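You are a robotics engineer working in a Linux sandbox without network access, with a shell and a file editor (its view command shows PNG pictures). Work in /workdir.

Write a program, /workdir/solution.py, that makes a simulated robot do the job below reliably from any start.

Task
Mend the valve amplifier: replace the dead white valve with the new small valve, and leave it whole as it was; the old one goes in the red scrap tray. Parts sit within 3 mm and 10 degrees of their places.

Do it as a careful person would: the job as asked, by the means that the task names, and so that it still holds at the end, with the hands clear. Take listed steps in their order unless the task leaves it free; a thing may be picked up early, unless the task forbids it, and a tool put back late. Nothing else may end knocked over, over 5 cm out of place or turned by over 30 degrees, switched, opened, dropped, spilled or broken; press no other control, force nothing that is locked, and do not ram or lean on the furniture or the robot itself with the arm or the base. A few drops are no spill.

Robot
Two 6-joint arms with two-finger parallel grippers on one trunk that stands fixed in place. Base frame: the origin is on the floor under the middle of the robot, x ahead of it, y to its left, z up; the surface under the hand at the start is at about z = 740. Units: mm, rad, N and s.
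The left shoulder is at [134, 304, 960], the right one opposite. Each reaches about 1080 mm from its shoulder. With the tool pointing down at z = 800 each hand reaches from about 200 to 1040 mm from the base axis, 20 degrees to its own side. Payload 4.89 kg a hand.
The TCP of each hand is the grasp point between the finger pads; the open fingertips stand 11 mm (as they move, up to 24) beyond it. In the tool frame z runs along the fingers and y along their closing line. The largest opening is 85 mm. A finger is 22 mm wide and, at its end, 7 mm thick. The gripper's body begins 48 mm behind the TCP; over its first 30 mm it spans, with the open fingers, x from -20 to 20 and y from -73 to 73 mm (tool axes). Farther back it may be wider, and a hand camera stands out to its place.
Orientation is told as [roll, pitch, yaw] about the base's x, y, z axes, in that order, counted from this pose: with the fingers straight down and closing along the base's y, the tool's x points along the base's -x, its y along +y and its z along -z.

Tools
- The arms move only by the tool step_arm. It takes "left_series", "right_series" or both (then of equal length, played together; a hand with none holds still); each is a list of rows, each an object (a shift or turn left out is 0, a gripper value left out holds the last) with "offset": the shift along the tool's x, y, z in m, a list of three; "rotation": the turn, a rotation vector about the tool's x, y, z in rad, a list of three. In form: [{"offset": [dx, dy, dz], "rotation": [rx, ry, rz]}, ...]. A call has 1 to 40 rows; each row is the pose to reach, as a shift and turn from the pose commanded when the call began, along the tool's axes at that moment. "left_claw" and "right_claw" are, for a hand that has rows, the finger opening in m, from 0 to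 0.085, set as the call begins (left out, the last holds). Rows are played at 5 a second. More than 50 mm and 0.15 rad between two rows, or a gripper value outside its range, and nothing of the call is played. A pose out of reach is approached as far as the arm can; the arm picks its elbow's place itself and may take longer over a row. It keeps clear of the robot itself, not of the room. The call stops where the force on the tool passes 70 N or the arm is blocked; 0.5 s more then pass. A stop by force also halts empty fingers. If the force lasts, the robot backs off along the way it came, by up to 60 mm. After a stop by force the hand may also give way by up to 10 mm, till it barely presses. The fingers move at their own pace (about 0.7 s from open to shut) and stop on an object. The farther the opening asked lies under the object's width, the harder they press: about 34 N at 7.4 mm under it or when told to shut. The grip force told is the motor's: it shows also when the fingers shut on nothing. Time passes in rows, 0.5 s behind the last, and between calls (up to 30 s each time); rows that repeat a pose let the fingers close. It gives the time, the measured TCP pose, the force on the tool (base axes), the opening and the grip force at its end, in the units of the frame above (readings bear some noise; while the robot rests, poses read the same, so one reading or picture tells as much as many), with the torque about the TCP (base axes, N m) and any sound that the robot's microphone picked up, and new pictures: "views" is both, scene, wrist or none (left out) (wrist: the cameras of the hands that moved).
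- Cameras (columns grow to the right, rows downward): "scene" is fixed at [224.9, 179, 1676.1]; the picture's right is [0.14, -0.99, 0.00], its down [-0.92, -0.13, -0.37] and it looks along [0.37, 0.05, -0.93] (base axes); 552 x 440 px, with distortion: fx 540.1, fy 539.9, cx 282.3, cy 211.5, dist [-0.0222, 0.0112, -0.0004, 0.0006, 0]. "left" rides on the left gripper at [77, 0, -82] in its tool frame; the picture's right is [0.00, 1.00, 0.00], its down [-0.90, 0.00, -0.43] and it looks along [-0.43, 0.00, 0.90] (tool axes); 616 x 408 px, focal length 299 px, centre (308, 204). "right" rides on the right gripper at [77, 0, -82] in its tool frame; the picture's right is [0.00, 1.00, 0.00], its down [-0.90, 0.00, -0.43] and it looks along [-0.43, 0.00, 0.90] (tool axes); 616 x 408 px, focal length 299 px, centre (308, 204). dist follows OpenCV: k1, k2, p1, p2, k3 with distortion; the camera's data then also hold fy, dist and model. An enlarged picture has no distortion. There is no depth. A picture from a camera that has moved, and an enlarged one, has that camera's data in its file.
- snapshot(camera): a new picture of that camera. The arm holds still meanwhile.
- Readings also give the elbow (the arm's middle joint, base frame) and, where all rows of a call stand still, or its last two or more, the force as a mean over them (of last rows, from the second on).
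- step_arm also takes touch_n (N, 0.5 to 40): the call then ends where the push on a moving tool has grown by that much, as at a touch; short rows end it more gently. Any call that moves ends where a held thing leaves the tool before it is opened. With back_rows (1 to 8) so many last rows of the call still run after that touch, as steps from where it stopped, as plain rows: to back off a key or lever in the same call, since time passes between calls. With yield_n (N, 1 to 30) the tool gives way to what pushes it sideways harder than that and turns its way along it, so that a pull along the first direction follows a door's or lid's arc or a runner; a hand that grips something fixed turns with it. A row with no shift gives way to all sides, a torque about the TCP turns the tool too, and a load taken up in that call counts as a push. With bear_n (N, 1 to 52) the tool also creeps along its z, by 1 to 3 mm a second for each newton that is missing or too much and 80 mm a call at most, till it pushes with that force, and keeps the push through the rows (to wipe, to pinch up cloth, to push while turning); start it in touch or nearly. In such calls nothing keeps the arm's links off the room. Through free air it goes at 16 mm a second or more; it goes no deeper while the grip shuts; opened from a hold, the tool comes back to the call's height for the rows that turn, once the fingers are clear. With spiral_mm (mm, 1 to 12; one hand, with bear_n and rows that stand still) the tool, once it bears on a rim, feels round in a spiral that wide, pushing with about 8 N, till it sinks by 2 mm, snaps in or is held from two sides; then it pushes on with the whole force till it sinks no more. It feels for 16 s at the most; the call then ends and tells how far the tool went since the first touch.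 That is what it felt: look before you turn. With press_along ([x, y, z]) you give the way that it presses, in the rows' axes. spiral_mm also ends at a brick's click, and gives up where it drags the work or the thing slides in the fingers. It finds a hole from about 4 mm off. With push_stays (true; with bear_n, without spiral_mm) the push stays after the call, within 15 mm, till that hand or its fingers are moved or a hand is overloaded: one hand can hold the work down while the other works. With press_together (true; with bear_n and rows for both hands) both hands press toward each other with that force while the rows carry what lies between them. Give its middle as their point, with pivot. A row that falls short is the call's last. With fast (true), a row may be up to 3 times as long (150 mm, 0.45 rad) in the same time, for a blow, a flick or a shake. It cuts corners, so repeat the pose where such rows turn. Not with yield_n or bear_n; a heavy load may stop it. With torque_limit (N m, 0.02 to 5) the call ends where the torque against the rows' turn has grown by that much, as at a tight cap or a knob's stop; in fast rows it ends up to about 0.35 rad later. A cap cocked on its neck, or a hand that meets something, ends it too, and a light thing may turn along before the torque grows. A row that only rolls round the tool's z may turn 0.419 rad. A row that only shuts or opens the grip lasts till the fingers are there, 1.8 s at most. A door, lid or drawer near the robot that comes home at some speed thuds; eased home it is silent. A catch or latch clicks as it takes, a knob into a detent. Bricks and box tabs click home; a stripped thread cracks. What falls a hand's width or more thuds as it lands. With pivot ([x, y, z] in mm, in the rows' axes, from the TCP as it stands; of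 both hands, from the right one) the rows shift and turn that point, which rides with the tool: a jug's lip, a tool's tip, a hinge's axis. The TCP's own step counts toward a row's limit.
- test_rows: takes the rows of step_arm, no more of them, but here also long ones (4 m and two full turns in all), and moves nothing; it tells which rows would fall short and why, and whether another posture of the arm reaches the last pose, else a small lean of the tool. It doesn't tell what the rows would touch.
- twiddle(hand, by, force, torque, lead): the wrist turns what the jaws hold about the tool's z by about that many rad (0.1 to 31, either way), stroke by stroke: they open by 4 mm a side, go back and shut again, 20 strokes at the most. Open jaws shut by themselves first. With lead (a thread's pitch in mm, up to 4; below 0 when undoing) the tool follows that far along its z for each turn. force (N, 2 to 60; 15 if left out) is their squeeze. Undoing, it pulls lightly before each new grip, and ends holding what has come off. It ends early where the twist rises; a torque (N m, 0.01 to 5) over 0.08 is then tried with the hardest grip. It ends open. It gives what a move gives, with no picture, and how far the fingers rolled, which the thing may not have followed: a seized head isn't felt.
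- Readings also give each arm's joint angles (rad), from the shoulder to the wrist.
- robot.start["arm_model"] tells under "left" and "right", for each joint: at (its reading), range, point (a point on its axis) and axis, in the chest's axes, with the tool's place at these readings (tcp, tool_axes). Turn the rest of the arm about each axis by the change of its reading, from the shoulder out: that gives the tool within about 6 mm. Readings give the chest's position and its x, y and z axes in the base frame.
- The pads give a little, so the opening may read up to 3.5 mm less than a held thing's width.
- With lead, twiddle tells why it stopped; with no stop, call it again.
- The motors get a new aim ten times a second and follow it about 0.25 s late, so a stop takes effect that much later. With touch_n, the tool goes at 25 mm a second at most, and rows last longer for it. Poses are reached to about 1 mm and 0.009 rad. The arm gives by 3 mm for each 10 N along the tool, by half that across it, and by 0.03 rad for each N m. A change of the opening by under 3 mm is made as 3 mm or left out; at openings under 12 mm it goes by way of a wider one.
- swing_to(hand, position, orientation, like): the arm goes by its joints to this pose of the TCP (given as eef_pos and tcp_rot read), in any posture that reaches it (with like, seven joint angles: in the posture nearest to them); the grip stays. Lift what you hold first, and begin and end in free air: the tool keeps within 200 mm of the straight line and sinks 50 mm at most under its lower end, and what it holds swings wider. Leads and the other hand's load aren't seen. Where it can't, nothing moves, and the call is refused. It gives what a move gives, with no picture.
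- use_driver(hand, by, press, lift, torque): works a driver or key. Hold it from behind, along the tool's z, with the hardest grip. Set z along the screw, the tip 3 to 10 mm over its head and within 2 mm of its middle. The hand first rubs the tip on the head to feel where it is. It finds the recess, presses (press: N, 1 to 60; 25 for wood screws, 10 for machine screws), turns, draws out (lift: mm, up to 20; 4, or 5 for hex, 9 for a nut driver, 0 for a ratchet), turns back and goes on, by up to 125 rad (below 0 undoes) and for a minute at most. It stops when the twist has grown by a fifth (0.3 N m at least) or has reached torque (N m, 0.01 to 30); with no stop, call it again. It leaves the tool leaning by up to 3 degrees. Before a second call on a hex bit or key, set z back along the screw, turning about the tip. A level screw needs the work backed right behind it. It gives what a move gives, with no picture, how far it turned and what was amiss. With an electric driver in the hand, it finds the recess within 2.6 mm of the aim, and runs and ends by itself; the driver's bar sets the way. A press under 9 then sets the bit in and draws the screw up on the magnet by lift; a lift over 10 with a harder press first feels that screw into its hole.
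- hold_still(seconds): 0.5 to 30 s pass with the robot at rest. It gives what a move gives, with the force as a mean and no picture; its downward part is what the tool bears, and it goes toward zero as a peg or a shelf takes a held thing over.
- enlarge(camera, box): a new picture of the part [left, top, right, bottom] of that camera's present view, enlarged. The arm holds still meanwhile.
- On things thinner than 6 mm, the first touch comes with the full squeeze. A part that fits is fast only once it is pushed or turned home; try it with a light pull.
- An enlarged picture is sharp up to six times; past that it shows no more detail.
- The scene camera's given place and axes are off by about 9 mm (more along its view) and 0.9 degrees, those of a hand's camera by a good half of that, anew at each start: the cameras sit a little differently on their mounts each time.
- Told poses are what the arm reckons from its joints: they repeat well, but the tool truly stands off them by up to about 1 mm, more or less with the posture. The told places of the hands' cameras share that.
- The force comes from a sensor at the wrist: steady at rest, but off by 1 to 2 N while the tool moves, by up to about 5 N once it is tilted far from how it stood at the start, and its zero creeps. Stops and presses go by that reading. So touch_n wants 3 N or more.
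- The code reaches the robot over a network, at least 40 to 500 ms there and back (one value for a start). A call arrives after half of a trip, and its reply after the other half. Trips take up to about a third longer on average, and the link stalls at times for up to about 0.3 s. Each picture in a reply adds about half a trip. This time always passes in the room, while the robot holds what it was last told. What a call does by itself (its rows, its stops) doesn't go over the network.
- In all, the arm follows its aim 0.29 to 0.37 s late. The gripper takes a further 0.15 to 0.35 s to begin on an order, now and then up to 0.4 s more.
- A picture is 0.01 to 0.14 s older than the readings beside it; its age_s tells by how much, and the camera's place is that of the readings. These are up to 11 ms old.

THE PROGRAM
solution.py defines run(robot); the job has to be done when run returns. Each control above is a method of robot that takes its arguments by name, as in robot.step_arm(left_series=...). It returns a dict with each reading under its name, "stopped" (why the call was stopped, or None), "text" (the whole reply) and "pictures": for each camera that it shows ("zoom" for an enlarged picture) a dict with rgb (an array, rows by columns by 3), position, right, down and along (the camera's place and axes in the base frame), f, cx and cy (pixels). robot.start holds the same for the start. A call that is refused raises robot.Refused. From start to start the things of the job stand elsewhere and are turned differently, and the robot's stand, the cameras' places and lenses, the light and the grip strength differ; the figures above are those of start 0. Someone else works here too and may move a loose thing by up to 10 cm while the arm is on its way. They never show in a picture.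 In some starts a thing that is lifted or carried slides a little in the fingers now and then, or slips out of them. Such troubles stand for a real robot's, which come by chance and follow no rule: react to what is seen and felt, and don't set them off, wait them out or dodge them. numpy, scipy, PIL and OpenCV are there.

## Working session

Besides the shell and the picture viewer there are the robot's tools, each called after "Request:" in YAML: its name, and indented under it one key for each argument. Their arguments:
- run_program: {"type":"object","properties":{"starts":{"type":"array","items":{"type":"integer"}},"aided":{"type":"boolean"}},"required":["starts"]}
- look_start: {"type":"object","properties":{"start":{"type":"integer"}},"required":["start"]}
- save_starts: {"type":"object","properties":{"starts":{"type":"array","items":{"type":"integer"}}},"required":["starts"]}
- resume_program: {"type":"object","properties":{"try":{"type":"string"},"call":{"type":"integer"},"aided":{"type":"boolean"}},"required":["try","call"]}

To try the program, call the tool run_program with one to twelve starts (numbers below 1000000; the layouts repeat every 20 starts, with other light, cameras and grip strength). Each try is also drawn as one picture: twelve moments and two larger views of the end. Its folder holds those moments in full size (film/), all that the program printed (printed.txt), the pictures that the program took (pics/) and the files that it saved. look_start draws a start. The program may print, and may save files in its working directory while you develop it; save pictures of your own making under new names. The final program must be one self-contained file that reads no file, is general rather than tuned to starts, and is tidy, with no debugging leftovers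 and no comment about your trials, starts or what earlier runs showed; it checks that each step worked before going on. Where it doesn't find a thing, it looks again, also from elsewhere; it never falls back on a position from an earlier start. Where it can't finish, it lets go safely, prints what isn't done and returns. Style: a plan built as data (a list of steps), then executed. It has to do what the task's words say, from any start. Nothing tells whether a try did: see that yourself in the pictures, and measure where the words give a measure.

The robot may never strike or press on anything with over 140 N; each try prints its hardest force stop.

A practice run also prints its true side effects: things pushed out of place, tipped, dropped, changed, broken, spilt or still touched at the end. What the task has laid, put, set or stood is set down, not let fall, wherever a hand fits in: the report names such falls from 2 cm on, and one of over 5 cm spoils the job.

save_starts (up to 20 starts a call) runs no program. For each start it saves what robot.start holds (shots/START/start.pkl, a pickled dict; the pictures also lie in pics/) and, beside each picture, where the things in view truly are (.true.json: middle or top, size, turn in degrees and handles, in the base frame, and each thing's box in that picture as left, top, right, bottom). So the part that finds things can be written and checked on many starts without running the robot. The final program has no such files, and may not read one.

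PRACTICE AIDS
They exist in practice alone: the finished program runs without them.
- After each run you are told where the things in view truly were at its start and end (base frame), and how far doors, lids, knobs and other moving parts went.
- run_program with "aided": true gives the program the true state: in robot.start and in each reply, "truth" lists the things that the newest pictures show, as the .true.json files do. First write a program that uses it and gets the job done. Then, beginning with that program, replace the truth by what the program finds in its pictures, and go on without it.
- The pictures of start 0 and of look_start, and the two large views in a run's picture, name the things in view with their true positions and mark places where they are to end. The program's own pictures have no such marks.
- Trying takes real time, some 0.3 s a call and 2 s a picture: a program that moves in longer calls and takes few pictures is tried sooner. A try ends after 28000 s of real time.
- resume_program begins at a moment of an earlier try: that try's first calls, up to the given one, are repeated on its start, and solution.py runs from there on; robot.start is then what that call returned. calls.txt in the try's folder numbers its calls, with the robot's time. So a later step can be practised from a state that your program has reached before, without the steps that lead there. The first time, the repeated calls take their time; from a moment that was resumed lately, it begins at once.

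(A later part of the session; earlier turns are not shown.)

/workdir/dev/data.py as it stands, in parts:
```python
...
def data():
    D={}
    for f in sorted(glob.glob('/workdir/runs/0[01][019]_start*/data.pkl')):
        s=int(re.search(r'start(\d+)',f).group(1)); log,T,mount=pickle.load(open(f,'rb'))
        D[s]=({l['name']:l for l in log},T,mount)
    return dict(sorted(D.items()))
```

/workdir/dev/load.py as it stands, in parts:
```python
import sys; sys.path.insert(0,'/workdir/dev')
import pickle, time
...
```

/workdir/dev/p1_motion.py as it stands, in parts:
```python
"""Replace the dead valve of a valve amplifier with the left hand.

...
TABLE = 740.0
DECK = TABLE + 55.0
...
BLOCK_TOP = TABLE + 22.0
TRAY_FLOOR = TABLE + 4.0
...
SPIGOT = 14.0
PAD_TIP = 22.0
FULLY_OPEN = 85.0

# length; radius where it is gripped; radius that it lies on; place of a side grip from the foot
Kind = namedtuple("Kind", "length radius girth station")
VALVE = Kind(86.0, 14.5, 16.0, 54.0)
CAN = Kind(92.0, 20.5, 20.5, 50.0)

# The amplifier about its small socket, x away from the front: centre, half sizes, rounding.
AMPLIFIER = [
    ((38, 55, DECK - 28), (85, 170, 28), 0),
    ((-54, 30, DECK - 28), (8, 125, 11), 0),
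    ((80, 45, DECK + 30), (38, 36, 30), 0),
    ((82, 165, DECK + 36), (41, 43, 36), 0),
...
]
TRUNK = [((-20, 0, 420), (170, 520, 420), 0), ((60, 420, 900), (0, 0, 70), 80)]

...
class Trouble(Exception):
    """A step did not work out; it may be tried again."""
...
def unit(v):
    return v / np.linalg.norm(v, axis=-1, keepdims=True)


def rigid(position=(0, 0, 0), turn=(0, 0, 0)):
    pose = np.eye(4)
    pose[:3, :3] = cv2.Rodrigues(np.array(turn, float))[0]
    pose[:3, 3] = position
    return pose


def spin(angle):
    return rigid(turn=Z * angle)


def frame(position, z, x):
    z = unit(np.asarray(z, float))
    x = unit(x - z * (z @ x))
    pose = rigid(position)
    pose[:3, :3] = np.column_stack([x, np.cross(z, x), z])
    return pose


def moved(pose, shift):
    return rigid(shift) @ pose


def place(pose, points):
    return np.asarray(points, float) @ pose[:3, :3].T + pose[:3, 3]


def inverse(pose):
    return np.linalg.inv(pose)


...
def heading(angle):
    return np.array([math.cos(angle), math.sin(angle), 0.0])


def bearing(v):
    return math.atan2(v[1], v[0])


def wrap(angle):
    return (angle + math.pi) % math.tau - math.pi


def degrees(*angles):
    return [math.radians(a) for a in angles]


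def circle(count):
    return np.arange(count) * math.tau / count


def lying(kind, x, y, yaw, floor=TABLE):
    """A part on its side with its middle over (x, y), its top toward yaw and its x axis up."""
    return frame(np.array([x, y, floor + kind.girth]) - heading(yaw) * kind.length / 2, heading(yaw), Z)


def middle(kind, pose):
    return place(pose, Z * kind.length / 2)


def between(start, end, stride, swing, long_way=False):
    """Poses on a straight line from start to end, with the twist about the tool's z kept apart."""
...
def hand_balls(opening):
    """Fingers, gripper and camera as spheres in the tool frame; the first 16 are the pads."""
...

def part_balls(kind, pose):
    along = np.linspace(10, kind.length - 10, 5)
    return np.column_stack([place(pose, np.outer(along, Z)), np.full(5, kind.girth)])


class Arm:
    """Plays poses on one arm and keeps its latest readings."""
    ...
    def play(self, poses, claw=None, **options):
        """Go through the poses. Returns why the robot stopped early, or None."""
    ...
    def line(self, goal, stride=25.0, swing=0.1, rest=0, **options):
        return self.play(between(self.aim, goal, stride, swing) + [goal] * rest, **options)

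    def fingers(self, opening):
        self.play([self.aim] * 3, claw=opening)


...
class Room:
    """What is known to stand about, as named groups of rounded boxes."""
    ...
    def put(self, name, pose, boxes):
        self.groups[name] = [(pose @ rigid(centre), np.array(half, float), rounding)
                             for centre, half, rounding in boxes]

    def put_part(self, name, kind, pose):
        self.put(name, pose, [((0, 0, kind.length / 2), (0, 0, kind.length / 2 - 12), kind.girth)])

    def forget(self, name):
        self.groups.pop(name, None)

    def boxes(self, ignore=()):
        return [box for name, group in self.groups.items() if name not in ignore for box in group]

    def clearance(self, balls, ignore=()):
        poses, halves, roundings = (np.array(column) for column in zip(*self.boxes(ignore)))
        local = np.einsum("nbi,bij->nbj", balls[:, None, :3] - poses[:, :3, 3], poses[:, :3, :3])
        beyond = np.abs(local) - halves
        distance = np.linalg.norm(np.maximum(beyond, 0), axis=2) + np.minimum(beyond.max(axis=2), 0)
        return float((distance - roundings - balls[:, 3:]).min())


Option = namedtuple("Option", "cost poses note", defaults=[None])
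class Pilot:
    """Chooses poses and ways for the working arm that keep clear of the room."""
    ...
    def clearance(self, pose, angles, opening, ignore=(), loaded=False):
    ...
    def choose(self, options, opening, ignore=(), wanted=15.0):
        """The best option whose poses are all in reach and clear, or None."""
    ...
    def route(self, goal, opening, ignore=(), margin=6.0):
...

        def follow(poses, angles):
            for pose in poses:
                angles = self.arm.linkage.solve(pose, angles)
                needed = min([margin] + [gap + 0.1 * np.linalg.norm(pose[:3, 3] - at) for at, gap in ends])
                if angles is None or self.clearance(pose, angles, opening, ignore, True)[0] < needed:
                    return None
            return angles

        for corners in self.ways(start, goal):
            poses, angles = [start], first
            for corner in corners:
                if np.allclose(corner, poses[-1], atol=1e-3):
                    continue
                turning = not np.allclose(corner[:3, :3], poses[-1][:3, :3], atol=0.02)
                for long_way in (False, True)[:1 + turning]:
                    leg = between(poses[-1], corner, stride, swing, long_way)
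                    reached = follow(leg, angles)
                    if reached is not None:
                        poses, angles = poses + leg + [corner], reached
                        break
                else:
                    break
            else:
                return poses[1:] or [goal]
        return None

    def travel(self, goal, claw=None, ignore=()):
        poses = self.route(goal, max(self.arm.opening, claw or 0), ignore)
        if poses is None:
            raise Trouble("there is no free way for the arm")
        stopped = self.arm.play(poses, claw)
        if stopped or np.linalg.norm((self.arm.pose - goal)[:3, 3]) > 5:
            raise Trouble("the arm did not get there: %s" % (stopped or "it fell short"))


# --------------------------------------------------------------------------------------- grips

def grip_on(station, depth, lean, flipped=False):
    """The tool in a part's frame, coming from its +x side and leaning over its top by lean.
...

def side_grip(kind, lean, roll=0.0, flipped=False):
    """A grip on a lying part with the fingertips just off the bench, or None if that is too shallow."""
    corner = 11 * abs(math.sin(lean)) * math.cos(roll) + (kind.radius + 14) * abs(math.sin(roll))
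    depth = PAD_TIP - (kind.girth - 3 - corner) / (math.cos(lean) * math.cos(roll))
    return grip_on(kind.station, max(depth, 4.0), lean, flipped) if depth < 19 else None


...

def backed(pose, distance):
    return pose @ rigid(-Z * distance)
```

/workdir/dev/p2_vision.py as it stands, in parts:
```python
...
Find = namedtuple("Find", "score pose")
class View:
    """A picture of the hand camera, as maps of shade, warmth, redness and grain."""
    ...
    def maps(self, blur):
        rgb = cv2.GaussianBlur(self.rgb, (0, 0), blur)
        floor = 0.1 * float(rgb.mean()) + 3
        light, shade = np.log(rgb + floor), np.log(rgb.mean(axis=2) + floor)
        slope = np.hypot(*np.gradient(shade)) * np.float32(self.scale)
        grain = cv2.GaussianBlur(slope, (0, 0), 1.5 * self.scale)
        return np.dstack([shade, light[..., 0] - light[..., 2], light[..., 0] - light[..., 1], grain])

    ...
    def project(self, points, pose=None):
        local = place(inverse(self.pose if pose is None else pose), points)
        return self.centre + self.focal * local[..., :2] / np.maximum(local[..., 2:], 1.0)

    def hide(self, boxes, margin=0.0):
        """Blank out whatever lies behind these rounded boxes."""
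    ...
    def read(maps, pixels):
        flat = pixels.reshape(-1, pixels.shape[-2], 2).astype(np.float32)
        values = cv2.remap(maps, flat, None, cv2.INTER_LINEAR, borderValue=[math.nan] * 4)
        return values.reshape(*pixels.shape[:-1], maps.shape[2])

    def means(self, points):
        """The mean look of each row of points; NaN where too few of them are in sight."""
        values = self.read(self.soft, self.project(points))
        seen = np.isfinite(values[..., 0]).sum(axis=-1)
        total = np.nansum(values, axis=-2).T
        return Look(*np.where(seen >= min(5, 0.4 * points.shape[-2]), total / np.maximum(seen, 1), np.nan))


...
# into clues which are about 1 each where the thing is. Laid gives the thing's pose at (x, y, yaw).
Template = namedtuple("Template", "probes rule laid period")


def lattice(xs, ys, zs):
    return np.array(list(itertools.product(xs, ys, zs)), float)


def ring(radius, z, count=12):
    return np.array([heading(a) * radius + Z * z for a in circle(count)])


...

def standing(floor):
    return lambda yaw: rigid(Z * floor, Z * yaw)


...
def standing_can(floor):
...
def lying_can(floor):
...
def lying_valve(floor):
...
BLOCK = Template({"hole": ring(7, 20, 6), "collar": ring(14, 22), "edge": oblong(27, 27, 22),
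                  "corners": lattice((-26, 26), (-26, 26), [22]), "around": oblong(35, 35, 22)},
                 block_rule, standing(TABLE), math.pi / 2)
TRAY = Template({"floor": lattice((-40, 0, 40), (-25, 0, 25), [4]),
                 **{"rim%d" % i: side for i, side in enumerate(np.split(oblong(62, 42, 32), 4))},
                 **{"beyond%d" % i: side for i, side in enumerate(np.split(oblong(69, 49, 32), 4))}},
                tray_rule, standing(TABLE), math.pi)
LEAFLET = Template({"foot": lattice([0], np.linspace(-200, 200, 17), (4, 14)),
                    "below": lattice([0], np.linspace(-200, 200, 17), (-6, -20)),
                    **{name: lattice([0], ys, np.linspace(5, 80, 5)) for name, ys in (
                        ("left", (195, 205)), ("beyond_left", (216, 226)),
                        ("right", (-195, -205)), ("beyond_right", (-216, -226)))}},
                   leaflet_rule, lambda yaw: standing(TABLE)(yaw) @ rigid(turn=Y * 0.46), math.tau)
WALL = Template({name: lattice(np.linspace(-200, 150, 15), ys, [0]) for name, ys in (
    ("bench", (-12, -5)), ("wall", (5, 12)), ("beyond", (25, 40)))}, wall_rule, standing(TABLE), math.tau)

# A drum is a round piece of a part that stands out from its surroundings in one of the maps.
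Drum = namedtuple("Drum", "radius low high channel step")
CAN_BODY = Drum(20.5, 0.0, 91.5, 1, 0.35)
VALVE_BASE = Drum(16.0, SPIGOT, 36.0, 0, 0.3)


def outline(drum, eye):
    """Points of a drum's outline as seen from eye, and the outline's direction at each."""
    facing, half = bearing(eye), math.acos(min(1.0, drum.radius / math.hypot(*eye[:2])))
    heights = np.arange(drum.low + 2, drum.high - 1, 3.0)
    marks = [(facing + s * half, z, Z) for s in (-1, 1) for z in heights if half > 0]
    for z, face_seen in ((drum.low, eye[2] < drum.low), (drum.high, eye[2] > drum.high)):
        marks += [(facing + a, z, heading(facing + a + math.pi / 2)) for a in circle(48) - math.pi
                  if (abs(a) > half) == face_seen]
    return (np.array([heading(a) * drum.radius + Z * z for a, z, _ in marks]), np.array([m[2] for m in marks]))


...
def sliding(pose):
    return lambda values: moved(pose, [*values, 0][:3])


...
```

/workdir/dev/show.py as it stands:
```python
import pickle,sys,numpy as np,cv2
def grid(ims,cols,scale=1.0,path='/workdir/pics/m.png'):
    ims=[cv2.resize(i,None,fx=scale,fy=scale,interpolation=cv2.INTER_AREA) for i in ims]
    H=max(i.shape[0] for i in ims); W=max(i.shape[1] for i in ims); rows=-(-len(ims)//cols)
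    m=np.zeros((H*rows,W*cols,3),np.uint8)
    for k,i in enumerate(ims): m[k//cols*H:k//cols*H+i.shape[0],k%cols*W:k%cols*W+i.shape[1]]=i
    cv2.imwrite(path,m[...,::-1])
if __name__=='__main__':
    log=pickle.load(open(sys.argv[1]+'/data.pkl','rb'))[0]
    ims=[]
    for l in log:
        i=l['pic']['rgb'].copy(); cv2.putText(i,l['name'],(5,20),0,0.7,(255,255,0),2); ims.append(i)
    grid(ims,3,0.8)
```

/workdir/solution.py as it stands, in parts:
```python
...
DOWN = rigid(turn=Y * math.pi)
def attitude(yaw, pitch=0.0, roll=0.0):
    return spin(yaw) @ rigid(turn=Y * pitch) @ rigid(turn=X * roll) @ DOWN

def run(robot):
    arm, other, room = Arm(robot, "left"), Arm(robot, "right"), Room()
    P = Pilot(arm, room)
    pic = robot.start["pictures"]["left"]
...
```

```bash
cd /workdir && python - <<'E'
s=open('dev/p1_motion.py').read()
s=s.replace('''AMPLIFIER = [
    ((38, 55, DECK - 28), (85, 170, 28), 0),
    ((-54, 30, DECK - 28), (8, 125, 11), 0),
''','''CHASSIS = [((38, 55, DECK - 28), (85, 170, 28), 0)]
FITTINGS = [
    ((-54, 30, DECK - 28), (8, 125, 11), 0),
    ((0, 0, DECK + 7), (15, 15, 6), 2),
''')
s=s.replace('''TRUNK = [''','''TRAY_WALLS = [((0, 0, 2), (65, 45, 2), 0)] + [box for side in (-1, 1) for box in (
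    ((side * 63.5, 0, 16), (1.5, 45, 16), 0), ((0, side * 43.5, 16), (65, 1.5, 16), 0))]
TRUNK = [''')
s=s.replace('''# length; radius where it is gripped; radius that it lies on; place of a side grip from the foot
Kind = namedtuple("Kind", "length radius girth station")
VALVE = Kind(86.0, 14.5, 16.0, 54.0)
CAN = Kind(92.0, 20.5, 20.5, 50.0)
''','''# A drum is a round piece of a part whose outline shows as a step in one of a picture's maps.
Drum = namedtuple("Drum", "radius lip low high channel step")
# Radius is where the fingers hold, girth what it lies on; stations are places for a side grip.
Kind = namedtuple("Kind", "length radius girth stations drum")
VALVE = Kind(86.0, 14.5, 16.0, (54.0, 61.0, 68.0), Drum(16.0, 0.0, SPIGOT, 36.0, 0, 0.3))
CAN = Kind(92.0, 20.0, 20.5, (55.0, 70.0, 40.0), Drum(19.85, 0.6, 0.0, 91.5, 1, 0.35))
''')
s=s.replace('''def middle(kind, pose):''','''def attitude(yaw, pitch=0.0, roll=0.0):
    """The tool's turn, counted from fingers down and camera toward the robot."""
    return spin(yaw) @ rigid(turn=Y * pitch) @ rigid(turn=X * roll) @ rigid(turn=Y * math.pi)


def middle(kind, pose):''')
s=s.replace('''def part_balls(kind, pose):''','''def finger_boxes(pose, opening):
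    """What the fingers cover in a picture."""
    balls = hand_balls(opening)
    pads = [(pose @ rigid((0, side * (opening / 2 + 4), balls[0, 2] - 16)), np.array([11, 4, 20]), 0)
            for side in (-1, 1)]
    return pads + [(pose @ rigid(ball[:3]), np.zeros(3), ball[3]) for ball in balls[16:26]]


def part_balls(kind, pose):''')
s=s.replace('''        stopped = self.arm.play(poses, claw)
''','''        stopped = self.arm.play(poses + [goal], claw)
''')
a=s.index('def side_grip'); b=s.index('def backed')
s=s[:a]+'''def side_grips(kind, leans, rolls=(0.0,)):
    """Grips on a lying part that keep the fingertips just off the ground, each with its cost."""
    for lean, roll, station, flipped in itertools.product(leans, rolls, kind.stations, (False, True)):
        corner = 11 * abs(math.sin(lean)) * math.cos(roll) + (kind.radius + 12) * abs(math.sin(roll))
        depth = PAD_TIP - (kind.girth - 3 - corner) / (math.cos(lean) * math.cos(roll))
        if depth < 19:
            cost = abs(lean - leans[0]) + 3 * abs(roll) + abs(station - kind.stations[0]) / 20 + 0.2 * flipped
            yield cost, spin(roll) @ grip_on(station, max(depth, 4.0), lean, flipped)


def top_grip(kind):
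    return grip_on(kind.length - 24, 0.0, math.pi / 2)


def squared(grip):
    """The grip as it is once the pads have centred the part and lined it up between them."""
    part = inverse(grip)
    axis = unit(part[:3, 2] * [1, 0, 1])
    station = -part[:3, 3] @ part[:3, 2]
    return inverse(frame(place(part, Z * station) * [1, 0, 1] - axis * station, axis, part[:3, 0]))


'''+s[b:]
open('dev/p1_motion.py','w').write(s)

s=open('dev/p2_vision.py').read()
a=s.index('# A drum is a round'); b=s.index('def outline')
s=s[:a]+s[b:]
s=s.replace("CAN_BODY","CAN.drum").replace("VALVE_BASE","VALVE.drum")
s=s.replace('''    marks = [(facing + s * half, z, Z) for s in (-1, 1) for z in heights if half > 0]
    for z, face_seen in ((drum.low, eye[2] < drum.low), (drum.high, eye[2] > drum.high)):
        marks += [(facing + a, z, heading(facing + a + math.pi / 2)) for a in circle(48) - math.pi
                  if (abs(a) > half) == face_seen]
    return (np.array([heading(a) * drum.radius + Z * z for a, z, _ in marks]), np.array([m[2] for m in marks]))
''','''    marks = [(heading(facing + side * half) * drum.radius + Z * z, Z) for side in (-1, 1) for z in heights if half > 0]
    for radius, z, face_seen in ((drum.radius + drum.lip, drum.low, eye[2] < drum.low),
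                                 (drum.radius, drum.high, eye[2] > drum.high)):
        marks += [(heading(facing + a) * radius + Z * z, heading(facing + a + math.pi / 2))
                  for a in circle(48) - math.pi if (abs(a) > half) == face_seen]
    return np.array(marks).transpose(1, 0, 2)
''')
s+='''

class Eyes:
    """Takes the hand camera to where it sees a place, and takes pictures."""

    def __init__(self, pilot):
        self.pilot, self.arm, self.room = pilot, pilot.arm, pilot.room
        picture = self.arm.robot.start["pictures"][self.arm.side]
        self.mount = inverse(self.arm.pose) @ frame(picture["position"], picture["along"], np.array(picture["right"]))
        self.size, self.focal = np.array(picture["rgb"].shape[1::-1]), picture["f"]
        self.error = np.zeros(6)

    def shoot(self, target, radius=math.inf):
        """A picture of the ball of this radius about target, as far as it is in the camera's field."""
        local = place(inverse(self.arm.pose @ self.mount @ rigid(self.error[:3], self.error[3:])), target)
        depth = max(local[2], 30.0)
        half = self.size * np.clip(self.focal * radius / depth / self.size[1], 1 / 12, 1 / 2)
        centre = np.clip(self.size / 2 + self.focal * local[:2] / depth, half, self.size - half)
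        box = [int(round(edge)) for edge in np.r_[centre - half, centre + half]]
        picture = self.arm.robot.enlarge(camera=self.arm.side, box=box)["pictures"]["zoom"]
        return View(picture, self.error, depth).hide(finger_boxes(self.arm.pose, self.arm.opening), 1.0)

    def visit(self, target, distance, yaw=0.0, pitch=0.35, aside=(0.0, 0.0), turns=(0, 0.5, -0.5, 1, -1, 2, -2)):
        """Bring target before the camera, aside from the middle of the picture by these slopes."""
        options = []
        for turn, nod, roll, more in itertools.product(turns, (0, -0.2, -0.4, -0.65), (0, 0.2, -0.2, 0.4), (1, 1.3)):
            tool = attitude(yaw + turn, pitch + nod, roll)
            camera = tool @ self.mount
            ray = camera[:3, :3] @ unit(np.r_[aside, 1.0])
            sight = np.column_stack([target - np.outer(np.arange(70, distance, 25), ray), np.zeros(len(np.arange(70, distance, 25)))])
            cost = abs(turn) + 2 * (abs(nod) + abs(roll)) + 4 * (more - 1) + 3 * (self.room.clearance(sight, ("unseen",)) < 10)
            options.append(Option(cost, [moved(tool, target - more * distance * ray - camera[:3, 3])]))
        self.pilot.reach(options, None if len(self.pilot.load) else FULLY_OPEN)
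'''
open('dev/p2_vision.py','w').write(s)

s=open('dev/p1_motion.py').read()
s=s.replace('''

# --------------------------------------------------------------------------------------- grips''','''
    def reach(self, options, claw=None, ignore=()):
        """Go to the first pose of the best option that there is a way to, and return that option."""
        options = list(options)
        for _ in range(5):
            best = self.choose(options, claw or self.arm.opening, ignore)
            if best is None:
                break
            poses = self.route(best.poses[0], max(self.arm.opening, claw or 0))
            if poses is not None:
                self.follow(poses, claw)
                return best
            options = [option for option in options if option.poses is not best.poses]
        raise Trouble("the arm has no room there")

    def follow(self, poses, claw=None):
        stopped = self.arm.play(poses + poses[-1:], claw)
        if stopped or np.linalg.norm((self.arm.pose - poses[-1])[:3, 3]) > 5:
            raise Trouble("the arm did not get there: %s" % (stopped or "it fell short"))


# --------------------------------------------------------------------------------------- grips''')
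a=s.index('    def travel('); b=s.index('    def reach(')
s=s[:a]+s[b:]
s=s.replace("def follow(poses, angles):","def trace(poses, angles):").replace("reached = follow(leg, angles)","reached = trace(leg, angles)")
open('dev/p1_motion.py','w').write(s)
E
cat > dev/p3_job.py <<'E'


# ------------------------------------------------------------------------------------- the job

@dataclass(eq=False)
class Part:
    name: str
    kind: Kind
    where: str  # "socket", "standing", "lying", "tray", "hand" or "lost"
    pose: np.ndarray = None

    @property
    def gape(self):
        return 2 * self.kind.girth + 16


class Job:
    """What is known of the bench, and the moves of the repair."""

    def __init__(self, robot):
        self.arm, self.spare, self.room = Arm(robot, "left"), Arm(robot, "right"), Room()
        self.pilot = Pilot(self.arm, self.room)
        self.eyes = Eyes(self.pilot)
        self.can = Part("can", CAN, "socket")
        self.old = Part("dead valve", VALVE, "socket")
        self.new = Part("new valve", VALVE, "lost")
        self.socket = self.block = self.tray = self.held = self.grip = None
        self.overviews = []

    # ---- bookkeeping

    def near(self, x, y, z=TABLE):
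        """A point counted from the socket: x away from the amplifier's front, y to the left."""
        return place(self.socket, (-x, -y, 0)) * [1, 1, 0] + Z * z

    def note(self, part, where, pose=None):
        part.where, part.pose = where, part.pose if pose is None else pose
        self.room.forget(part.name)
        if where not in ("hand", "lost"):
            self.room.put_part(part.name, part.kind, part.pose)
        if self.held is part and where != "hand":
            self.held, self.pilot.load = None, np.zeros((0, 4))

    def note_grip(self, part, grip):
        self.note(part, "hand")
        self.held, self.grip, self.pilot.load = part, grip, part_balls(part.kind, inverse(grip))

    def note_socket(self, pose):
        self.socket = frame((*pose[:2, 3], DECK), Z, pose[:3, 0])
        body = moved(self.socket, -Z * DECK) @ spin(math.pi)
        self.room.put("chassis", body, CHASSIS)
        self.room.put("fittings", body, FITTINGS)
        self.pilot.crossings = [self.near(-170, y)[:2] for y in (0, 170)]

    def note_block(self, pose):
        self.block = pose
        self.room.put("block", pose, [((0, 0, 11), (30, 30, 11), 0)])

    def note_tray(self, pose):
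        self.tray = pose
        self.room.put("tray", pose, TRAY_WALLS)

    def seat(self, part):
        return moved(self.socket, Z * (part.kind is VALVE))

    # ---- looking

    def masked(self, view, *shown):
        return view.hide(self.room.boxes(("table", "trunk", "wall", "unseen", *shown)), 3.0)

    def locate(self, template, around, shown, least, reach=190.0):
        """Look for a thing about a point, from several sides, and make sure of it from close by."""
        for yaw, aside in ((0.0, (0, 0)), (0.8, (0.25, -0.15)), (-0.8, (-0.25, -0.15))):
            self.eyes.visit(around, 2 * reach, yaw, aside=aside)
            view = self.masked(self.eyes.shoot(around), *shown)
            for _ in range(2):
                found = search([view], template, around, reach)
                if found.score < least - 0.15:
                    break
                closer = self.confirm(template, found.pose, shown, least)
                if closer is not None:
                    return closer
                view.hide([(found.pose, np.zeros(3), 25)])
        return None

    def confirm(self, template, pose, shown, least):
        centre = place(pose, template.centre)
        self.eyes.visit(centre, 230)
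        found = search([self.masked(self.eyes.shoot(centre, template.size + 40), *shown)], template, centre, 28, 4)
        return found.pose if found.score > least else None

    def glance(self, template, pose, shown, least):
        """From where the hand is: the thing's pose if it is still about where it was, else None."""
        centre = place(pose, template.centre)
        view = self.masked(self.eyes.shoot(centre, template.size + 25), *shown)
        if self.held:
            view.hide([(self.arm.pose @ rigid(ball[:3]), np.zeros(3), ball[3]) for ball in self.pilot.load], 3.0)
        found = search([view], template, centre, 12, 3, template.yaw_of(pose), 0.3)
        return found.pose if found.score > least else None

    def sight(self, part, pose, spread=(3.0, 3.0, 1.5)):
        """From where the hand is: how well an upright part shows near this pose, its pose, the view."""
        drum = part.kind.drum
        view = self.eyes.shoot(place(pose, Z * (drum.low + drum.high) / 2), (drum.high - drum.low) / 2 + 22)
        return (*align([view], drum, sliding(pose), spread), view)

    def find_block(self):
        self.room.forget("block")
        pose = None if self.block is None else self.confirm(BLOCK, self.block, (), 0.5)
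        if pose is None:
            pose = self.locate(BLOCK, self.near(20, 300), (), 0.5)
        if pose is None:
            raise Trouble("the valve's block is not to be seen")
        self.note_block(pose)

    def find_tray(self):
        self.room.forget("tray")
        pose = None if self.tray is None else self.confirm(TRAY, self.tray, (self.old.name,), 0.5)
        if pose is None:
            pose = self.locate(TRAY, self.near(20, -190), (self.old.name,), 0.5)
        if pose is None:
            raise Trouble("the red tray is not to be seen")
        self.note_tray(pose)

    def find(self, part):
        """Look for a part, first where it was last."""
        last = part.pose
        self.note(part, "lost")
        template = lying_valve(TABLE) if part.kind is VALVE else lying_can(TABLE)
        pose = None if last is None else self.confirm(template, last, (), 0.7)
        if pose is None:
            pose = self.locate(template, self.near(0, 280) if last is None else middle(part.kind, last), (), 0.7)
        if pose is None:
            raise Trouble("the %s is not to be seen" % part.name)
        self.note(part, "lying", pose)

    def free_spots(self, wish, radius):
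        """Bare places on the bench before the amplifier, with their costs."""
        for x, y in itertools.product(range(-120, -211, -30), range(-120, 331, 45)):
            spot = self.near(x, y)
            probes = (spot + lattice(*[np.linspace(-radius, radius, 7)] * 2, [0]))[None]
            bare = any(view.means(probes).grain[0] < 0.02 for view in self.overviews)
            if bare and self.room.clearance(np.array([[*spot, radius]]), ("table",)) > 0:
                yield math.hypot(x - wish[0], y - wish[1]) / 100, spot

    # ---- handling

    def feel_down(self, goal, beyond=6.0):
        """Go to goal and on, slowly at the end. Returns how far short of goal it touched, or None."""
        way = unit((goal - self.arm.aim)[:3, 3])
        slow = moved(goal, -way * 4)
        rows = between(self.arm.aim, slow, 4.0, 0.05) + between(slow, moved(goal, way * beyond), 1.3, 0.05)
        touched = self.arm.play(rows, touch_n=5)
        self.check_held()
        return float((goal - self.arm.pose)[:3, 3] @ way) if touched else None

    def check_held(self):
        part = self.held
        if part and self.arm.opening < 2 * part.kind.radius - 5:
            self.note(part, "lost", self.arm.pose @ inverse(self.grip))
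            raise Trouble("the %s has slipped out of the fingers" % part.name)

    def grasp(self, part, grip, lift):
        """From just before the part: go in, shut the fingers and lift it."""
        goal = part.pose @ grip
        self.arm.line(backed(goal, 40), rest=1)
        if self.arm.line(goal, 5.0, touch_n=10):
            self.arm.line(backed(goal, 45))
            raise Trouble("the fingers met something on their way to the %s" % part.name)
        self.arm.fingers(2 * part.kind.radius - 10)
        if not 2 * part.kind.radius - 4 < self.arm.opening < 2 * part.kind.girth + 3:
            self.arm.fingers(part.gape)
            self.arm.line(backed(goal, 45))
            raise Trouble("the fingers did not get the %s" % part.name)
        self.note_grip(part, squared(inverse(part.pose) @ self.arm.pose))
        loose = moved(self.arm.aim, Z * 16)
        self.arm.play(between(self.arm.aim, loose, 2.5, 0.1) + between(loose, moved(self.arm.aim, Z * lift), 12, 0.1))
        self.check_held()

    def release(self, where):
        part = self.held
        pose = self.arm.pose @ inverse(self.grip)
        self.arm.fingers(part.gape)
        self.note(part, where, pose)
        self.arm.line(backed(self.arm.aim, 55), 10.0, rest=1)

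    def inspect(self):
        """Measure how the held part sits in the fingers. Returns the view."""
        part, tool, drum = self.held, self.arm.pose, self.held.kind.drum
        inside = inverse(self.grip)
        view = self.eyes.shoot(place(tool @ inside, Z * (drum.low + drum.high) / 2), (drum.high - drum.low) / 2 + 22)
        best = Find(0.3, None)
        for slide in (0, -7, 7, -14, -21):
            found = align([view], drum, lambda v: tool @ rigid(v[:3], Y * v[3]) @ inside @ rigid(Z * slide),
                          (2.0, 0.7, 4.0, 0.04))
            if found.score > best.score + 0.05:
                best = found
        if best.pose is not None:
            self.note_grip(part, inverse(best.pose) @ tool)
        return view

    def carry(self, places, hover, ignore):
        """Bring the held part over the best of these places (cost, pose of the part); return that pose."""
        options = [Option(cost, [moved(pose @ self.grip, Z * hover), pose @ self.grip, backed(pose @ self.grip, 55)], pose)
                   for cost, pose in places]
        try:
            return self.pilot.reach(options, None, ignore, self.held.gape).note
        finally:
            self.check_held()

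    def stands(self, part):
        """Where a part may be stood up: the can on the bare bench, a valve in the block."""
        spots = self.free_spots((-165, -45), 45) if part is self.can else [
            (0.0, self.block[:3, 3] + Z * (BLOCK_TOP - SPIGOT - TABLE))]
        return [(cost, rigid(spot, Z * yaw)) for cost, spot in spots for yaw in circle(24)]

    def beds(self, part):
        """Where a part may be laid in the tray."""
        yaw, (x, y) = bearing(self.tray[:3, 0]), self.tray[:2, 3]
        return [(abs(turn), lying(part.kind, x, y, yaw + half + turn, TRAY_FLOOR))
                for half in (0, math.pi) for turn in degrees(0, 12, -12, 24, -24)]

    def rolled(self, places):
        """The places of a lying part, with the part rolled so that the hand is on top."""
        side = -self.grip[:3, 2] if abs(self.grip[2, 2]) < 0.95 else X
        return [(cost, pose @ spin(-bearing(side))) for cost, pose in places]

    def usable(self, grip, places, gape, ignore=()):
        options = [Option(cost, [moved(pose @ grip, Z * 40), pose @ grip, backed(pose @ grip, 55)])
                   for cost, pose in places]
        return self.pilot.choose(options, gape, ignore)

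    def approach(self, part, grips, lift):
        """Take the open fingers to just before the part, for the best of these grips; return that grip."""
        options = [Option(cost, [backed(part.pose @ grip, 55), part.pose @ grip, moved(part.pose @ grip, Z * lift)], grip)
                   for cost, grip in grips]
        inside = (self.old.name, self.new.name) if part is self.can and part.where == "socket" else ()
        return self.pilot.reach(options, part.gape, (part.name, *inside)).note

    def top_grips(self, part, facing, turns):
        """Grips from above with the camera toward facing, give or take turns; leaning only at need."""
        pivot = rigid(top_grip(part.kind)[:3, 3])
        for turn, lean, way in itertools.product(turns, degrees(0, 4, 8, 12), circle(4)):
            if lean or not way:
                yaw = facing + turn - bearing(part.pose[:3, 0])
                tilt = pivot @ rigid(turn=heading(way) * lean) @ inverse(pivot)
                yield abs(turn) + lean * (6 if way % math.pi else 12), spin(yaw + math.pi) @ tilt @ top_grip(part.kind)

    def push_home(self, part):
        """The held part hangs over the socket: lower it, feel it in and press till it clicks."""
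        seated = self.seat(part) @ self.grip if part.kind is VALVE else self.upright(self.seat(part)) @ self.grip
        short = self.feel_down(seated, 3.0)
        print("short", short)
        if short is not None and short > 5:
            self.arm.play([self.arm.aim] * 3, bear_n=6, spiral_mm=4, press_along=(-self.arm.aim[2, :3]).tolist())
            self.check_held()
            short = (self.arm.pose - seated)[2, 3]
            print("after spiral", short)
        if short is not None and short > 5:
            self.arm.line(moved(self.arm.aim, Z * 12), 4.0)
            raise Trouble("the %s does not go in" % part.name)
        self.arm.heard = ""
        self.arm.play([self.arm.aim] * 6, bear_n=30, press_along=(-self.arm.aim[2, :3]).tolist())
        print("pushed", (self.arm.pose - seated)[2, 3], self.arm.heard)
        if not any(sound in self.arm.heard for sound in ("snap", "click")):
            raise Trouble("the %s did not click" % part.name)
        self.release("socket")

    def upright(self, pose):
        """The pose, turned about its axis as the held part is now."""
        return frame(pose[:3, 3], Z, (self.arm.pose @ inverse(self.grip))[:3, 0])

    # ---- the steps

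    def survey(self):
        self.spare.line(moved(attitude(0), (420, -350, 1100)), 45, 0.14)
        self.room.put("unseen", np.eye(4), [((900, 200, TABLE), (600, 600, 265), 0)])
        for x, y in ((680, 170), (800, 170), (560, 170), (680, 0), (680, 300)):
            around = np.array([x, y, TABLE])
            self.eyes.visit(around, 470, pitch=0.25)
            self.overviews = [self.eyes.shoot(around)]
            found = search(self.overviews, standing_can(DECK), around, 280, 4)
            if found.score > 0.55:
                break
        else:
            raise Trouble("the blue can is not to be seen")
        self.note_socket(found.pose @ spin(math.pi))
        self.note(self.can, "socket", self.seat(self.can))
        for x, y in ((90, -60), (40, 250)):
            self.eyes.visit(self.near(x, y), 430)
            self.overviews.append(self.eyes.shoot(self.near(x, y)))
        for view in self.overviews:
            self.masked(view)
        wall = search(self.overviews[-1:], WALL, self.near(0, 500), (0, 220), 4, 0, 0.1)
        leaflet = search(self.overviews, LEAFLET, self.near(220, 60), (100, 200), 8, 0, 0.3)
        if wall.score > 0.4:
            self.room.put("wall", wall.pose, [((0, 500, 0), (2000, 500, 2000), 0)])
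        self.room.put("leaflet", leaflet.pose, [((10, 0, 148), (12, 214, 152), 0)])
        self.room.forget("unseen")

    def calibrate(self):
        views, target = [], self.near(0, 0, DECK + 60)
        for yaw, pitch, distance, aside in ((1.5, 0, 175, (0, 0)), (0.4, 0.1, 230, (0.65, -0.1)), (0, 0.1, 330, (0, -0.3)),
                                            (-0.4, 0.1, 230, (-0.65, -0.1)), (-1.5, 0, 175, (0, 0)), (0, 0, 175, (0, 0))):
            self.eyes.visit(target, distance, yaw, pitch, aside)
            views.append(self.eyes.shoot(target, 65))
        found = calibrate(views, self.seat(self.can))
        if found.score < 0.6:
            self.eyes.error[:] = 0
            raise Trouble("the views of the can do not agree")
        self.note_socket(found.pose)
        self.note(self.can, "socket", self.seat(self.can))
        self.note(self.old, "socket", self.seat(self.old))

    def find_things(self):
        views = [self.masked(view) for view in self.overviews]
        block = search(views[-1:], BLOCK, self.near(0, 300), (250, 170))
        tray = search(views[-2:-1], TRAY, self.near(0, -190), (250, 150))
        self.note_block(block.pose) if block.score > 0.5 else self.find_block()
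        self.note_tray(tray.pose) if tray.score > 0.5 else self.find_tray()
        valve = search([self.masked(views[-1])], lying_valve(TABLE), self.near(0, 250), (280, 220))
        self.note(self.new, "lying", valve.pose) if valve.score > 0.8 else self.find(self.new)

    def remove_can(self):
        can = self.can
        if can.where == "socket":
            grip = self.approach(can, self.top_grips(can, bearing(self.socket[:3, 0]), degrees(0, 20, -20)), 100)
            self.grasp(can, grip, 100)
        self.stand_up(can)

    def stand_up(self, part):
        if part.where == "lost":
            self.find(part)
        if part.where == "lying":
            self.pick_up(part)
        if part.where == "hand":
            now = bearing((self.arm.pose @ inverse(self.grip))[:3, 0])
            places = [(cost + 0.3 * abs(wrap(bearing(pose[:3, 0]) - now)), pose) for cost, pose in self.stands(part)]
            pose = self.carry(places, 32, ())
            if part is not self.can:
                block = self.glance(BLOCK, self.block, ("block",), 0.35)
                if block is None:
                    self.find_block()
                    raise Trouble("the block has been moved")
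            self.inspect()
            self.arm.line(moved(pose @ self.grip, Z * 22), rest=1)
            short = self.feel_down(pose @ self.grip, 10.0)
            print("stand short", short)
            if short is None or short > 7:
                self.arm.line(moved(pose @ self.grip, Z * 32))
                raise Trouble("the %s found no footing" % part.name)
            self.release("standing")
            self.note(part, "standing", pose)

    def pick_up(self, part):
        """Pick a lying part up so that the hand can stand it upright."""
        self.find(part)
        rolls, stands, grips = degrees(0, 8, -8, 16, -16), self.stands(part), []
        for cost, grip in side_grips(part.kind, degrees(38, 45, 30, 22, 14), rolls):
            grips.append((cost, grip))
        grip = self.approach(part, grips, 40)
        template = lying_valve(TABLE)
        seen = self.glance(template, part.pose, (part.name,), 0.5)
        if seen is None or np.linalg.norm(middle(part.kind, seen) - middle(part.kind, part.pose)) > 8:
            raise Trouble("the %s has been moved" % part.name)
        self.grasp(part, grip, 40)

    def read_key(self):
        old = self.old
        for yaw in degrees(0, 30, -30, 120, -120):
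            self.eyes.visit(place(old.pose, Z * 25), 170, yaw, -0.25)
            score, pose, view = self.sight(old, self.seat(old), (1.0, 1.0, 1.0))
            found = stripe(view, pose)
            if score > 0.4 and found.score > 0.5:
                self.note_socket(frame(self.socket[:3, 3], Z, found.pose[:3, 0]))
                self.note(old, "socket", self.seat(old))
                return
        raise Trouble("the dead valve's stripe is not to be seen")

    def scrap_old(self):
        old = self.old
        if old.where == "socket":
            self.find_tray()
            beds, grips = self.beds(old), []
            for cost, grip in side_grips(VALVE, degrees(35, 28, 42, 20, 12)):
                bed = self.usable(grip, beds, old.gape - 8)
                if bed:
                    grips += [(cost + bed.cost + 0.2 * abs(wrap(yaw)), spin(yaw) @ grip) for yaw in circle(18)]
            self.grasp(old, self.approach(old, grips, 25), 25)
        if old.where == "hand":
            pose = self.carry(self.rolled(self.beds(old)), 45, ())
            if self.glance(TRAY, self.tray, ("tray",), 0.35) is None:
                self.find_tray()
                raise Trouble("the tray has been moved")
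            short = self.feel_down(pose @ self.grip, 8.0)
            print("tray short", short)
            if short is None or short > 12:
                self.arm.line(moved(pose @ self.grip, Z * 45))
                raise Trouble("the dead valve did not reach the tray's floor")
            self.release("tray")

    def stand_new(self):
        self.find_block()
        self.stand_up(self.new)

    def fit_new(self):
        new = self.new
        if new.where != "hand":
            self.stand_up(new)
            for yaw in degrees(180, 290, 70, 235, 125, 0):
                self.approach(new, self.top_grips(new, yaw, degrees(0, 20, -20, 40, -40)), 30)
                score, pose, view = self.sight(new, new.pose)
                found = stripe(view, pose)
                if score > 0.4 and found.score > 0.5:
                    break
            else:
                raise Trouble("the new valve's stripe is not to be seen")
            self.note(new, "standing", found.pose)
            grip = self.approach(new, self.top_grips(new, bearing(new.pose[:3, 0]), degrees(0, 15, -15, 30, -30, 45, -45)), 30)
            score, pose, view = self.sight(new, new.pose)
            self.note(new, "standing", pose)
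            self.grasp(new, grip, 30)
        self.carry([(0.0, self.seat(new))], 26, ())
        for _ in range(3):
            found = stripe(self.inspect(), self.arm.pose @ inverse(self.grip))
            if found.score > 0.5:
                self.note_grip(new, inverse(found.pose) @ self.arm.pose)
            goal = moved(self.seat(new) @ self.grip, Z * 20)
            miss = np.abs(place(self.arm.pose @ inverse(self.grip), ring(16, 0)) - place(goal @ inverse(self.grip), ring(16, 0))).max()
            if miss < 0.7:
                break
            self.arm.line(goal, rest=2)
        self.push_home(new)

    def fit_can(self):
        can = self.can
        if can.where != "hand":
            self.stand_up(can)
            grip = self.approach(can, self.top_grips(can, bearing(can.pose[:3, 0]), degrees(0, 20, -20, 45, -45, 90, -90)), 30)
            score, pose, view = self.sight(can, can.pose)
            if score < 0.5:
                self.note(can, "lost")
                raise Trouble("the can has been moved")
            self.note(can, "standing", pose)
            self.grasp(can, grip, 30)
        seat = self.carry([(0.0, self.seat(can))], 100, (self.new.name,))
        self.inspect()
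        self.arm.line(moved(seat @ self.grip, Z * 94), rest=1)
        self.arm.line(moved(seat @ self.grip, Z * 22), 5.0, rest=2, touch_n=6)
        self.inspect()
        self.arm.line(moved(seat @ self.grip, Z * 20), rest=1)
        self.push_home(can)

    def finish(self):
        self.eyes.visit(self.near(0, 0, DECK + 60), 260, pitch=0.0)
        score, pose, _ = self.sight(self.can, self.seat(self.can))
        print("can", score, (pose - self.socket)[:3, 3])


Step = namedtuple("Step", "name action tries")

PLAN = [
    Step("survey the bench", Job.survey, 2),
    Step("find the socket", Job.calibrate, 2),
    Step("find the tray, the block and the new valve", Job.find_things, 2),
    Step("take the can off and stand it aside", Job.remove_can, 3),
    Step("find the way round that the socket is keyed", Job.read_key, 2),
    Step("lay the dead valve in the red tray", Job.scrap_old, 3),
    Step("stand the new valve in its block", Job.stand_new, 3),
    Step("push the new valve home", Job.fit_new, 3),
    Step("put the can back on", Job.fit_can, 3),
    Step("check the work and draw back", Job.finish, 1),
]


def run(robot):
    job = Job(robot)
    for number, step in enumerate(PLAN):
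        for _ in range(step.tries):
            try:
                step.action(job)
                break
            except Trouble as trouble:
                print("%s: %s" % (step.name, trouble))
        else:
            print("Not done: " + "; ".join(left.name for left in PLAN[number:]))
            return
    print("The valve is replaced.")
E
python - <<'E'
s=open('/workdir/dev/p1_motion.py').read()
s=s.replace('''    def reach(self, options, claw=None, ignore=()):''','''    def reach(self, options, claw=None, ignore=(), opening=None):''')
s=s.replace("best = self.choose(options, claw or self.arm.opening, ignore)","best = self.choose(options, opening or claw or self.arm.opening, ignore)")
open('/workdir/dev/p1_motion.py','w').write(s)
s=open('/workdir/dev/p2_vision.py').read()
s=s.replace('''Template = namedtuple("Template", "probes rule laid period")
''','''class Template(namedtuple("Template", "probes rule laid period")):
    @property
    def centre(self):
        return place(inverse(self.laid(0)), self.laid(0)[2, 3] * Z)

    @property
    def size(self):
        return max(np.linalg.norm(points - self.centre, axis=1).max() for points in self.probes.values())

    def yaw_of(self, pose):
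        return bearing((pose @ inverse(self.laid(0)))[:3, 0])
''')
open('/workdir/dev/p2_vision.py','w').write(s)
E
cat > dev/hook.py <<'E'


# ---- development only
import pickle as _pk, traceback as _tb, time as _time
_log = open("log.txt", "w"); _shots = []; _truth = {}; _now = [0.0]; _calls = [0]
np.set_printoptions(precision=1, suppress=True, linewidth=200)
_print = print
def _say(*a):
    _print("[%3d %5.1f]" % (_calls[0], _now[0]), *a, file=_log, flush=True)
def print(*a):
    _say("PRINT", *a); _print(*a)
def _pp(p):
    return "%s z%s x%s" % (p[:3, 3], np.round(p[:3, 2] * 100).astype(int), np.round(p[:3, 0] * 100).astype(int))
class _Robot:
    def __init__(s, r): s._r = r; s.start = r.start; s.Refused = r.Refused; s._t(r.start)
    def _t(s, rep):
        for t in rep.get("truth", []) or []:
            if t["name"] in ("new small valve", "dead white valve", "blue shielding can", "valve block", "red scrap tray"):
                v = (t["centre"], t["yaw"], t["tilt"])
                if _truth.get(t["name"]) != v: _say("   truth", t["name"], *v)
                _truth[t["name"]] = v
    def __getattr__(s, n):
        f = getattr(s._r, n)
        def g(**k):
            _calls[0] += 1
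            rep = f(**k); _now[0] = rep.get("t", _now[0])
            if n == "step_arm":
                rows = k.get("left_series") or k.get("right_series")
                _say("  arm", len(rows), {a: b for a, b in k.items() if "series" not in a and a != "press_along"}, rep["left_eef_pos"], rep["left_tcp_rot"], "F", rep["left_ft_force"], "o", rep["left_opening"], rep["stopped"] or "", rep.get("heard", ""))
            s._t(rep)
            return rep
        return g
_shoot = Eyes.shoot
def _shoot2(self, *a, **k):
    v = _shoot(self, *a, **k); v.n = len(_shots); v.tool = self.arm.pose; v.opening = self.arm.opening; v.marks = []; v.call = _calls[0]; _shots.append(v); return v
Eyes.shoot = _shoot2
_search, _align, _stripe, _calibrate = search, align, stripe, calibrate
def search(views, t, *a, **k):
    f = _search(views, t, *a, **k)
    _say("  search", [v.n for v in views], list(t.probes)[0], "%.2f" % f.score, place(f.pose, t.centre), "%.0f" % math.degrees(t.yaw_of(f.pose)))
    for v in views: v.marks.append(("s", f.score, v.project(place(f.pose, np.vstack(list(t.probes.values()))))))
    return f
def align(views, drum, *a, **k):
    f = _align(views, drum, *a, **k)
    _say("  align", [v.n for v in views], "%.2f" % f.score, _pp(f.pose))
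    for v in views: v.marks.append(("a", f.score, v.project(place(f.pose, outline(drum, place(inverse(f.pose), v.pose[:3, 3]))[0]))))
    return f
def stripe(v, pose):
    f = _stripe(v, pose)
    _say("  stripe", v.n, "%.2f" % f.score, "%.1f" % math.degrees(bearing(f.pose[:3, 0])))
    v.marks.append(("t", f.score, v.project(place(f.pose, lattice([16], [0], range(16, 36, 3))))))
    return f
def calibrate(views, can):
    f = _calibrate(views, can); e = views[0].mount_error
    _say("  calibrate %.2f" % f.score, _pp(f.pose), e[:3], np.degrees(e[3:]))
    return f
def _wrap(cls, name):
    f = getattr(cls, name)
    def g(self, *a, **k):
        t0 = _time.process_time(); r = f(self, *a, **k)
        if name == "reach": _say(" reach cost %.2f" % r.cost, _pp(r.poses[0]), "cpu %.1f" % (_time.process_time() - t0))
        if name == "note_grip": _say(" held", a[0].name, "in tool", _pp(inverse(a[1])))
        if name == "note" and a[1] != "hand": _say(" note", a[0].name, a[1], "" if a[0].pose is None else "mid %s z%s" % (middle(a[0].kind, a[0].pose), np.round(100 * a[0].pose[:3, 2])))
        return r
    setattr(cls, name, g)
_wrap(Pilot, "reach"); _wrap(Job, "note_grip"); _wrap(Job, "note")
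def _named(step):
    def act(job):
        _say("STEP", step.name); _jobs[:] = [job]; return step.action(job)
    return step._replace(action=act)
_jobs = []
PLAN = [_named(s) for s in PLAN]
_run = run
def run(robot):
    try:
        _run(_Robot(robot))
    except Exception:
        _say(_tb.format_exc()); raise
    finally:
        _pk.dump([dict(rgb=v.rgb.astype(np.uint8), told=v.told, error=v.mount_error.copy(), f=v.focal, centre=v.centre, scale=v.scale, tool=v.tool, opening=v.opening,
                       marks=v.marks, call=v.call, blind=np.packbits(np.isnan(v.soft[..., 0]))) for v in _shots], open("shots.pkl", "wb"))
        if _jobs: _pk.dump(dict(groups=_jobs[0].room.groups, angles=_jobs[0].arm.angles, aim=_jobs[0].arm.aim, load=_jobs[0].pilot.load, crossings=_jobs[0].pilot.crossings), open("state.pkl", "wb"))
E
cat > dev/build.sh <<'E'
#!/bin/bash
cd /workdir; cat dev/p1_motion.py dev/p2_vision.py dev/p3_job.py > /tmp/final.py
if [ "$1" = final ]; then cp /tmp/final.py solution.py; else cat /tmp/final.py dev/hook.py $1 > solution.py; fi
python -m py_compile solution.py && rm -rf __pycache__ && wc -l /tmp/final.py
E
cat > dev/shots.py <<'E'
import sys,pickle,glob,numpy as np,cv2; sys.path.insert(0,'/workdir/dev')
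from show import grid
def render(v,n,marks=True):
    im=v['rgb'].copy()
    if marks:
        b=np.unpackbits(v['blind'])[:im.shape[0]*im.shape[1]].reshape(im.shape[:2])>0
        cs,_=cv2.findContours(b.astype(np.uint8),cv2.RETR_LIST,cv2.CHAIN_APPROX_SIMPLE); cv2.drawContours(im,cs,-1,(255,0,255),1)
        al=[m for m in v['marks'] if m[0]=='a']; best=max(al,key=lambda m:m[1]) if al else None
        for m in v['marks']:
            if m[0]=='a' and m is not best: continue
            for p in m[2]:
                if np.all(np.abs(p)<5000): cv2.circle(im,tuple(np.round(p).astype(int)),1,{'s':(0,255,0),'a':(255,255,0),'t':(255,0,0)}[m[0]],-1)
    cv2.putText(im,str(n),(5,22),0,0.8,(255,255,0),2); return im
if __name__=='__main__':
    S=pickle.load(open(glob.glob('/workdir/runs/'+sys.argv[1])[0]+'/shots.pkl','rb'))
    ns=[]
    for a in sys.argv[2].split(','):
        ns+=range(int(a.split('-')[0]),min(len(S),int(a.split('-')[-1])+1))
    grid([render(S[n],n) for n in ns],int(sys.argv[3]) if len(sys.argv)>3 else 3,float(sys.argv[4]) if len(sys.argv)>4 else 0.75)
E
chmod +x dev/build.sh; dev/build.sh
```

```text
1275 /tmp/final.py
```

Request:
run_program:
  starts: [0]
  aided: true

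```text
start 0: the program ran to its end; ended at 48 s after 31 calls; force stops 0; side effects: none; picture: runs/012_start0/film.png
truly, at the start (base frame, mm): big power valve middle [575.0, 332.0, 848.0], turned -90.0 degrees; big power valve middle [575.0, 392.0, 848.0], turned -90.0 degrees; new small valve middle [561.0, 504.0, 756.0], turned -46.0 degrees; blue shielding can middle [575.0, 215.0, 841.0], turned -90.0 degrees; dead white valve middle [575.0, 215.0, 839.0], turned -90.0 degrees; scrap tray top [541.0, 18.0, 744.0], turned -101.0 degrees; red scrap tray middle [541.0, 18.0, 756.0], turned -101.0 degrees; yellow jack plug middle [588.0, -93.0, 747.0], turned 179.0 degrees; red jack plug middle [544.0, -111.0, 747.0], turned 179.0 degrees; green jack plug middle [632.0, -109.0, 747.0], turned 179.0 degrees; purple jack plug middle [676.0, -99.0, 747.0], turned 179.0 degrees; valve amplifier chassis middle [606.0, 270.0, 803.0], turned -90.0 degrees; valve block middle [705.0, 522.0, 751.0], turned -90.0 degrees
truly, at the end (base frame, mm): big power valve middle [575.0, 332.0, 848.0], turned -90.0 degrees; big power valve middle [575.0, 392.0, 848.0], turned -90.0 degrees; new small valve middle [561.0, 504.0, 756.0], turned -46.0 degrees; blue shielding can middle [575.0, 215.0, 841.0], turned -90.0 degrees; dead white valve middle [575.0, 215.0, 839.0], turned -90.0 degrees; scrap tray top [541.0, 18.0, 744.0], turned -101.0 degrees; valve amplifier chassis middle [606.0, 270.0, 803.0], turned -90.0 degrees; red scrap tray middle [541.0, 18.0, 756.0], turned -101.0 degrees; valve leaflet middle [885.0, 291.0, 873.0], turned -89.0 degrees; yellow jack plug middle [588.0, -93.0, 747.0], turned 179.0 degrees; red jack plug middle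 [544.0, -111.0, 747.0], turned 179.0 degrees; green jack plug middle [632.0, -109.0, 747.0], turned 179.0 degrees; purple jack plug middle [676.0, -99.0, 747.0], turned 179.0 degrees; valve block middle [705.0, 522.0, 751.0], turned -90.0 degrees
find the socket: the views of the can do not agree
find the socket: the views of the can do not agree
Not done: find the socket; find the tray, the block and the new valve; take the can off and stand it aside; find the way round that the socket is keyed; lay the dead valve in the red tray; stand the new valve in its block; push the new valve home; put the can back on; check the work and draw back
```

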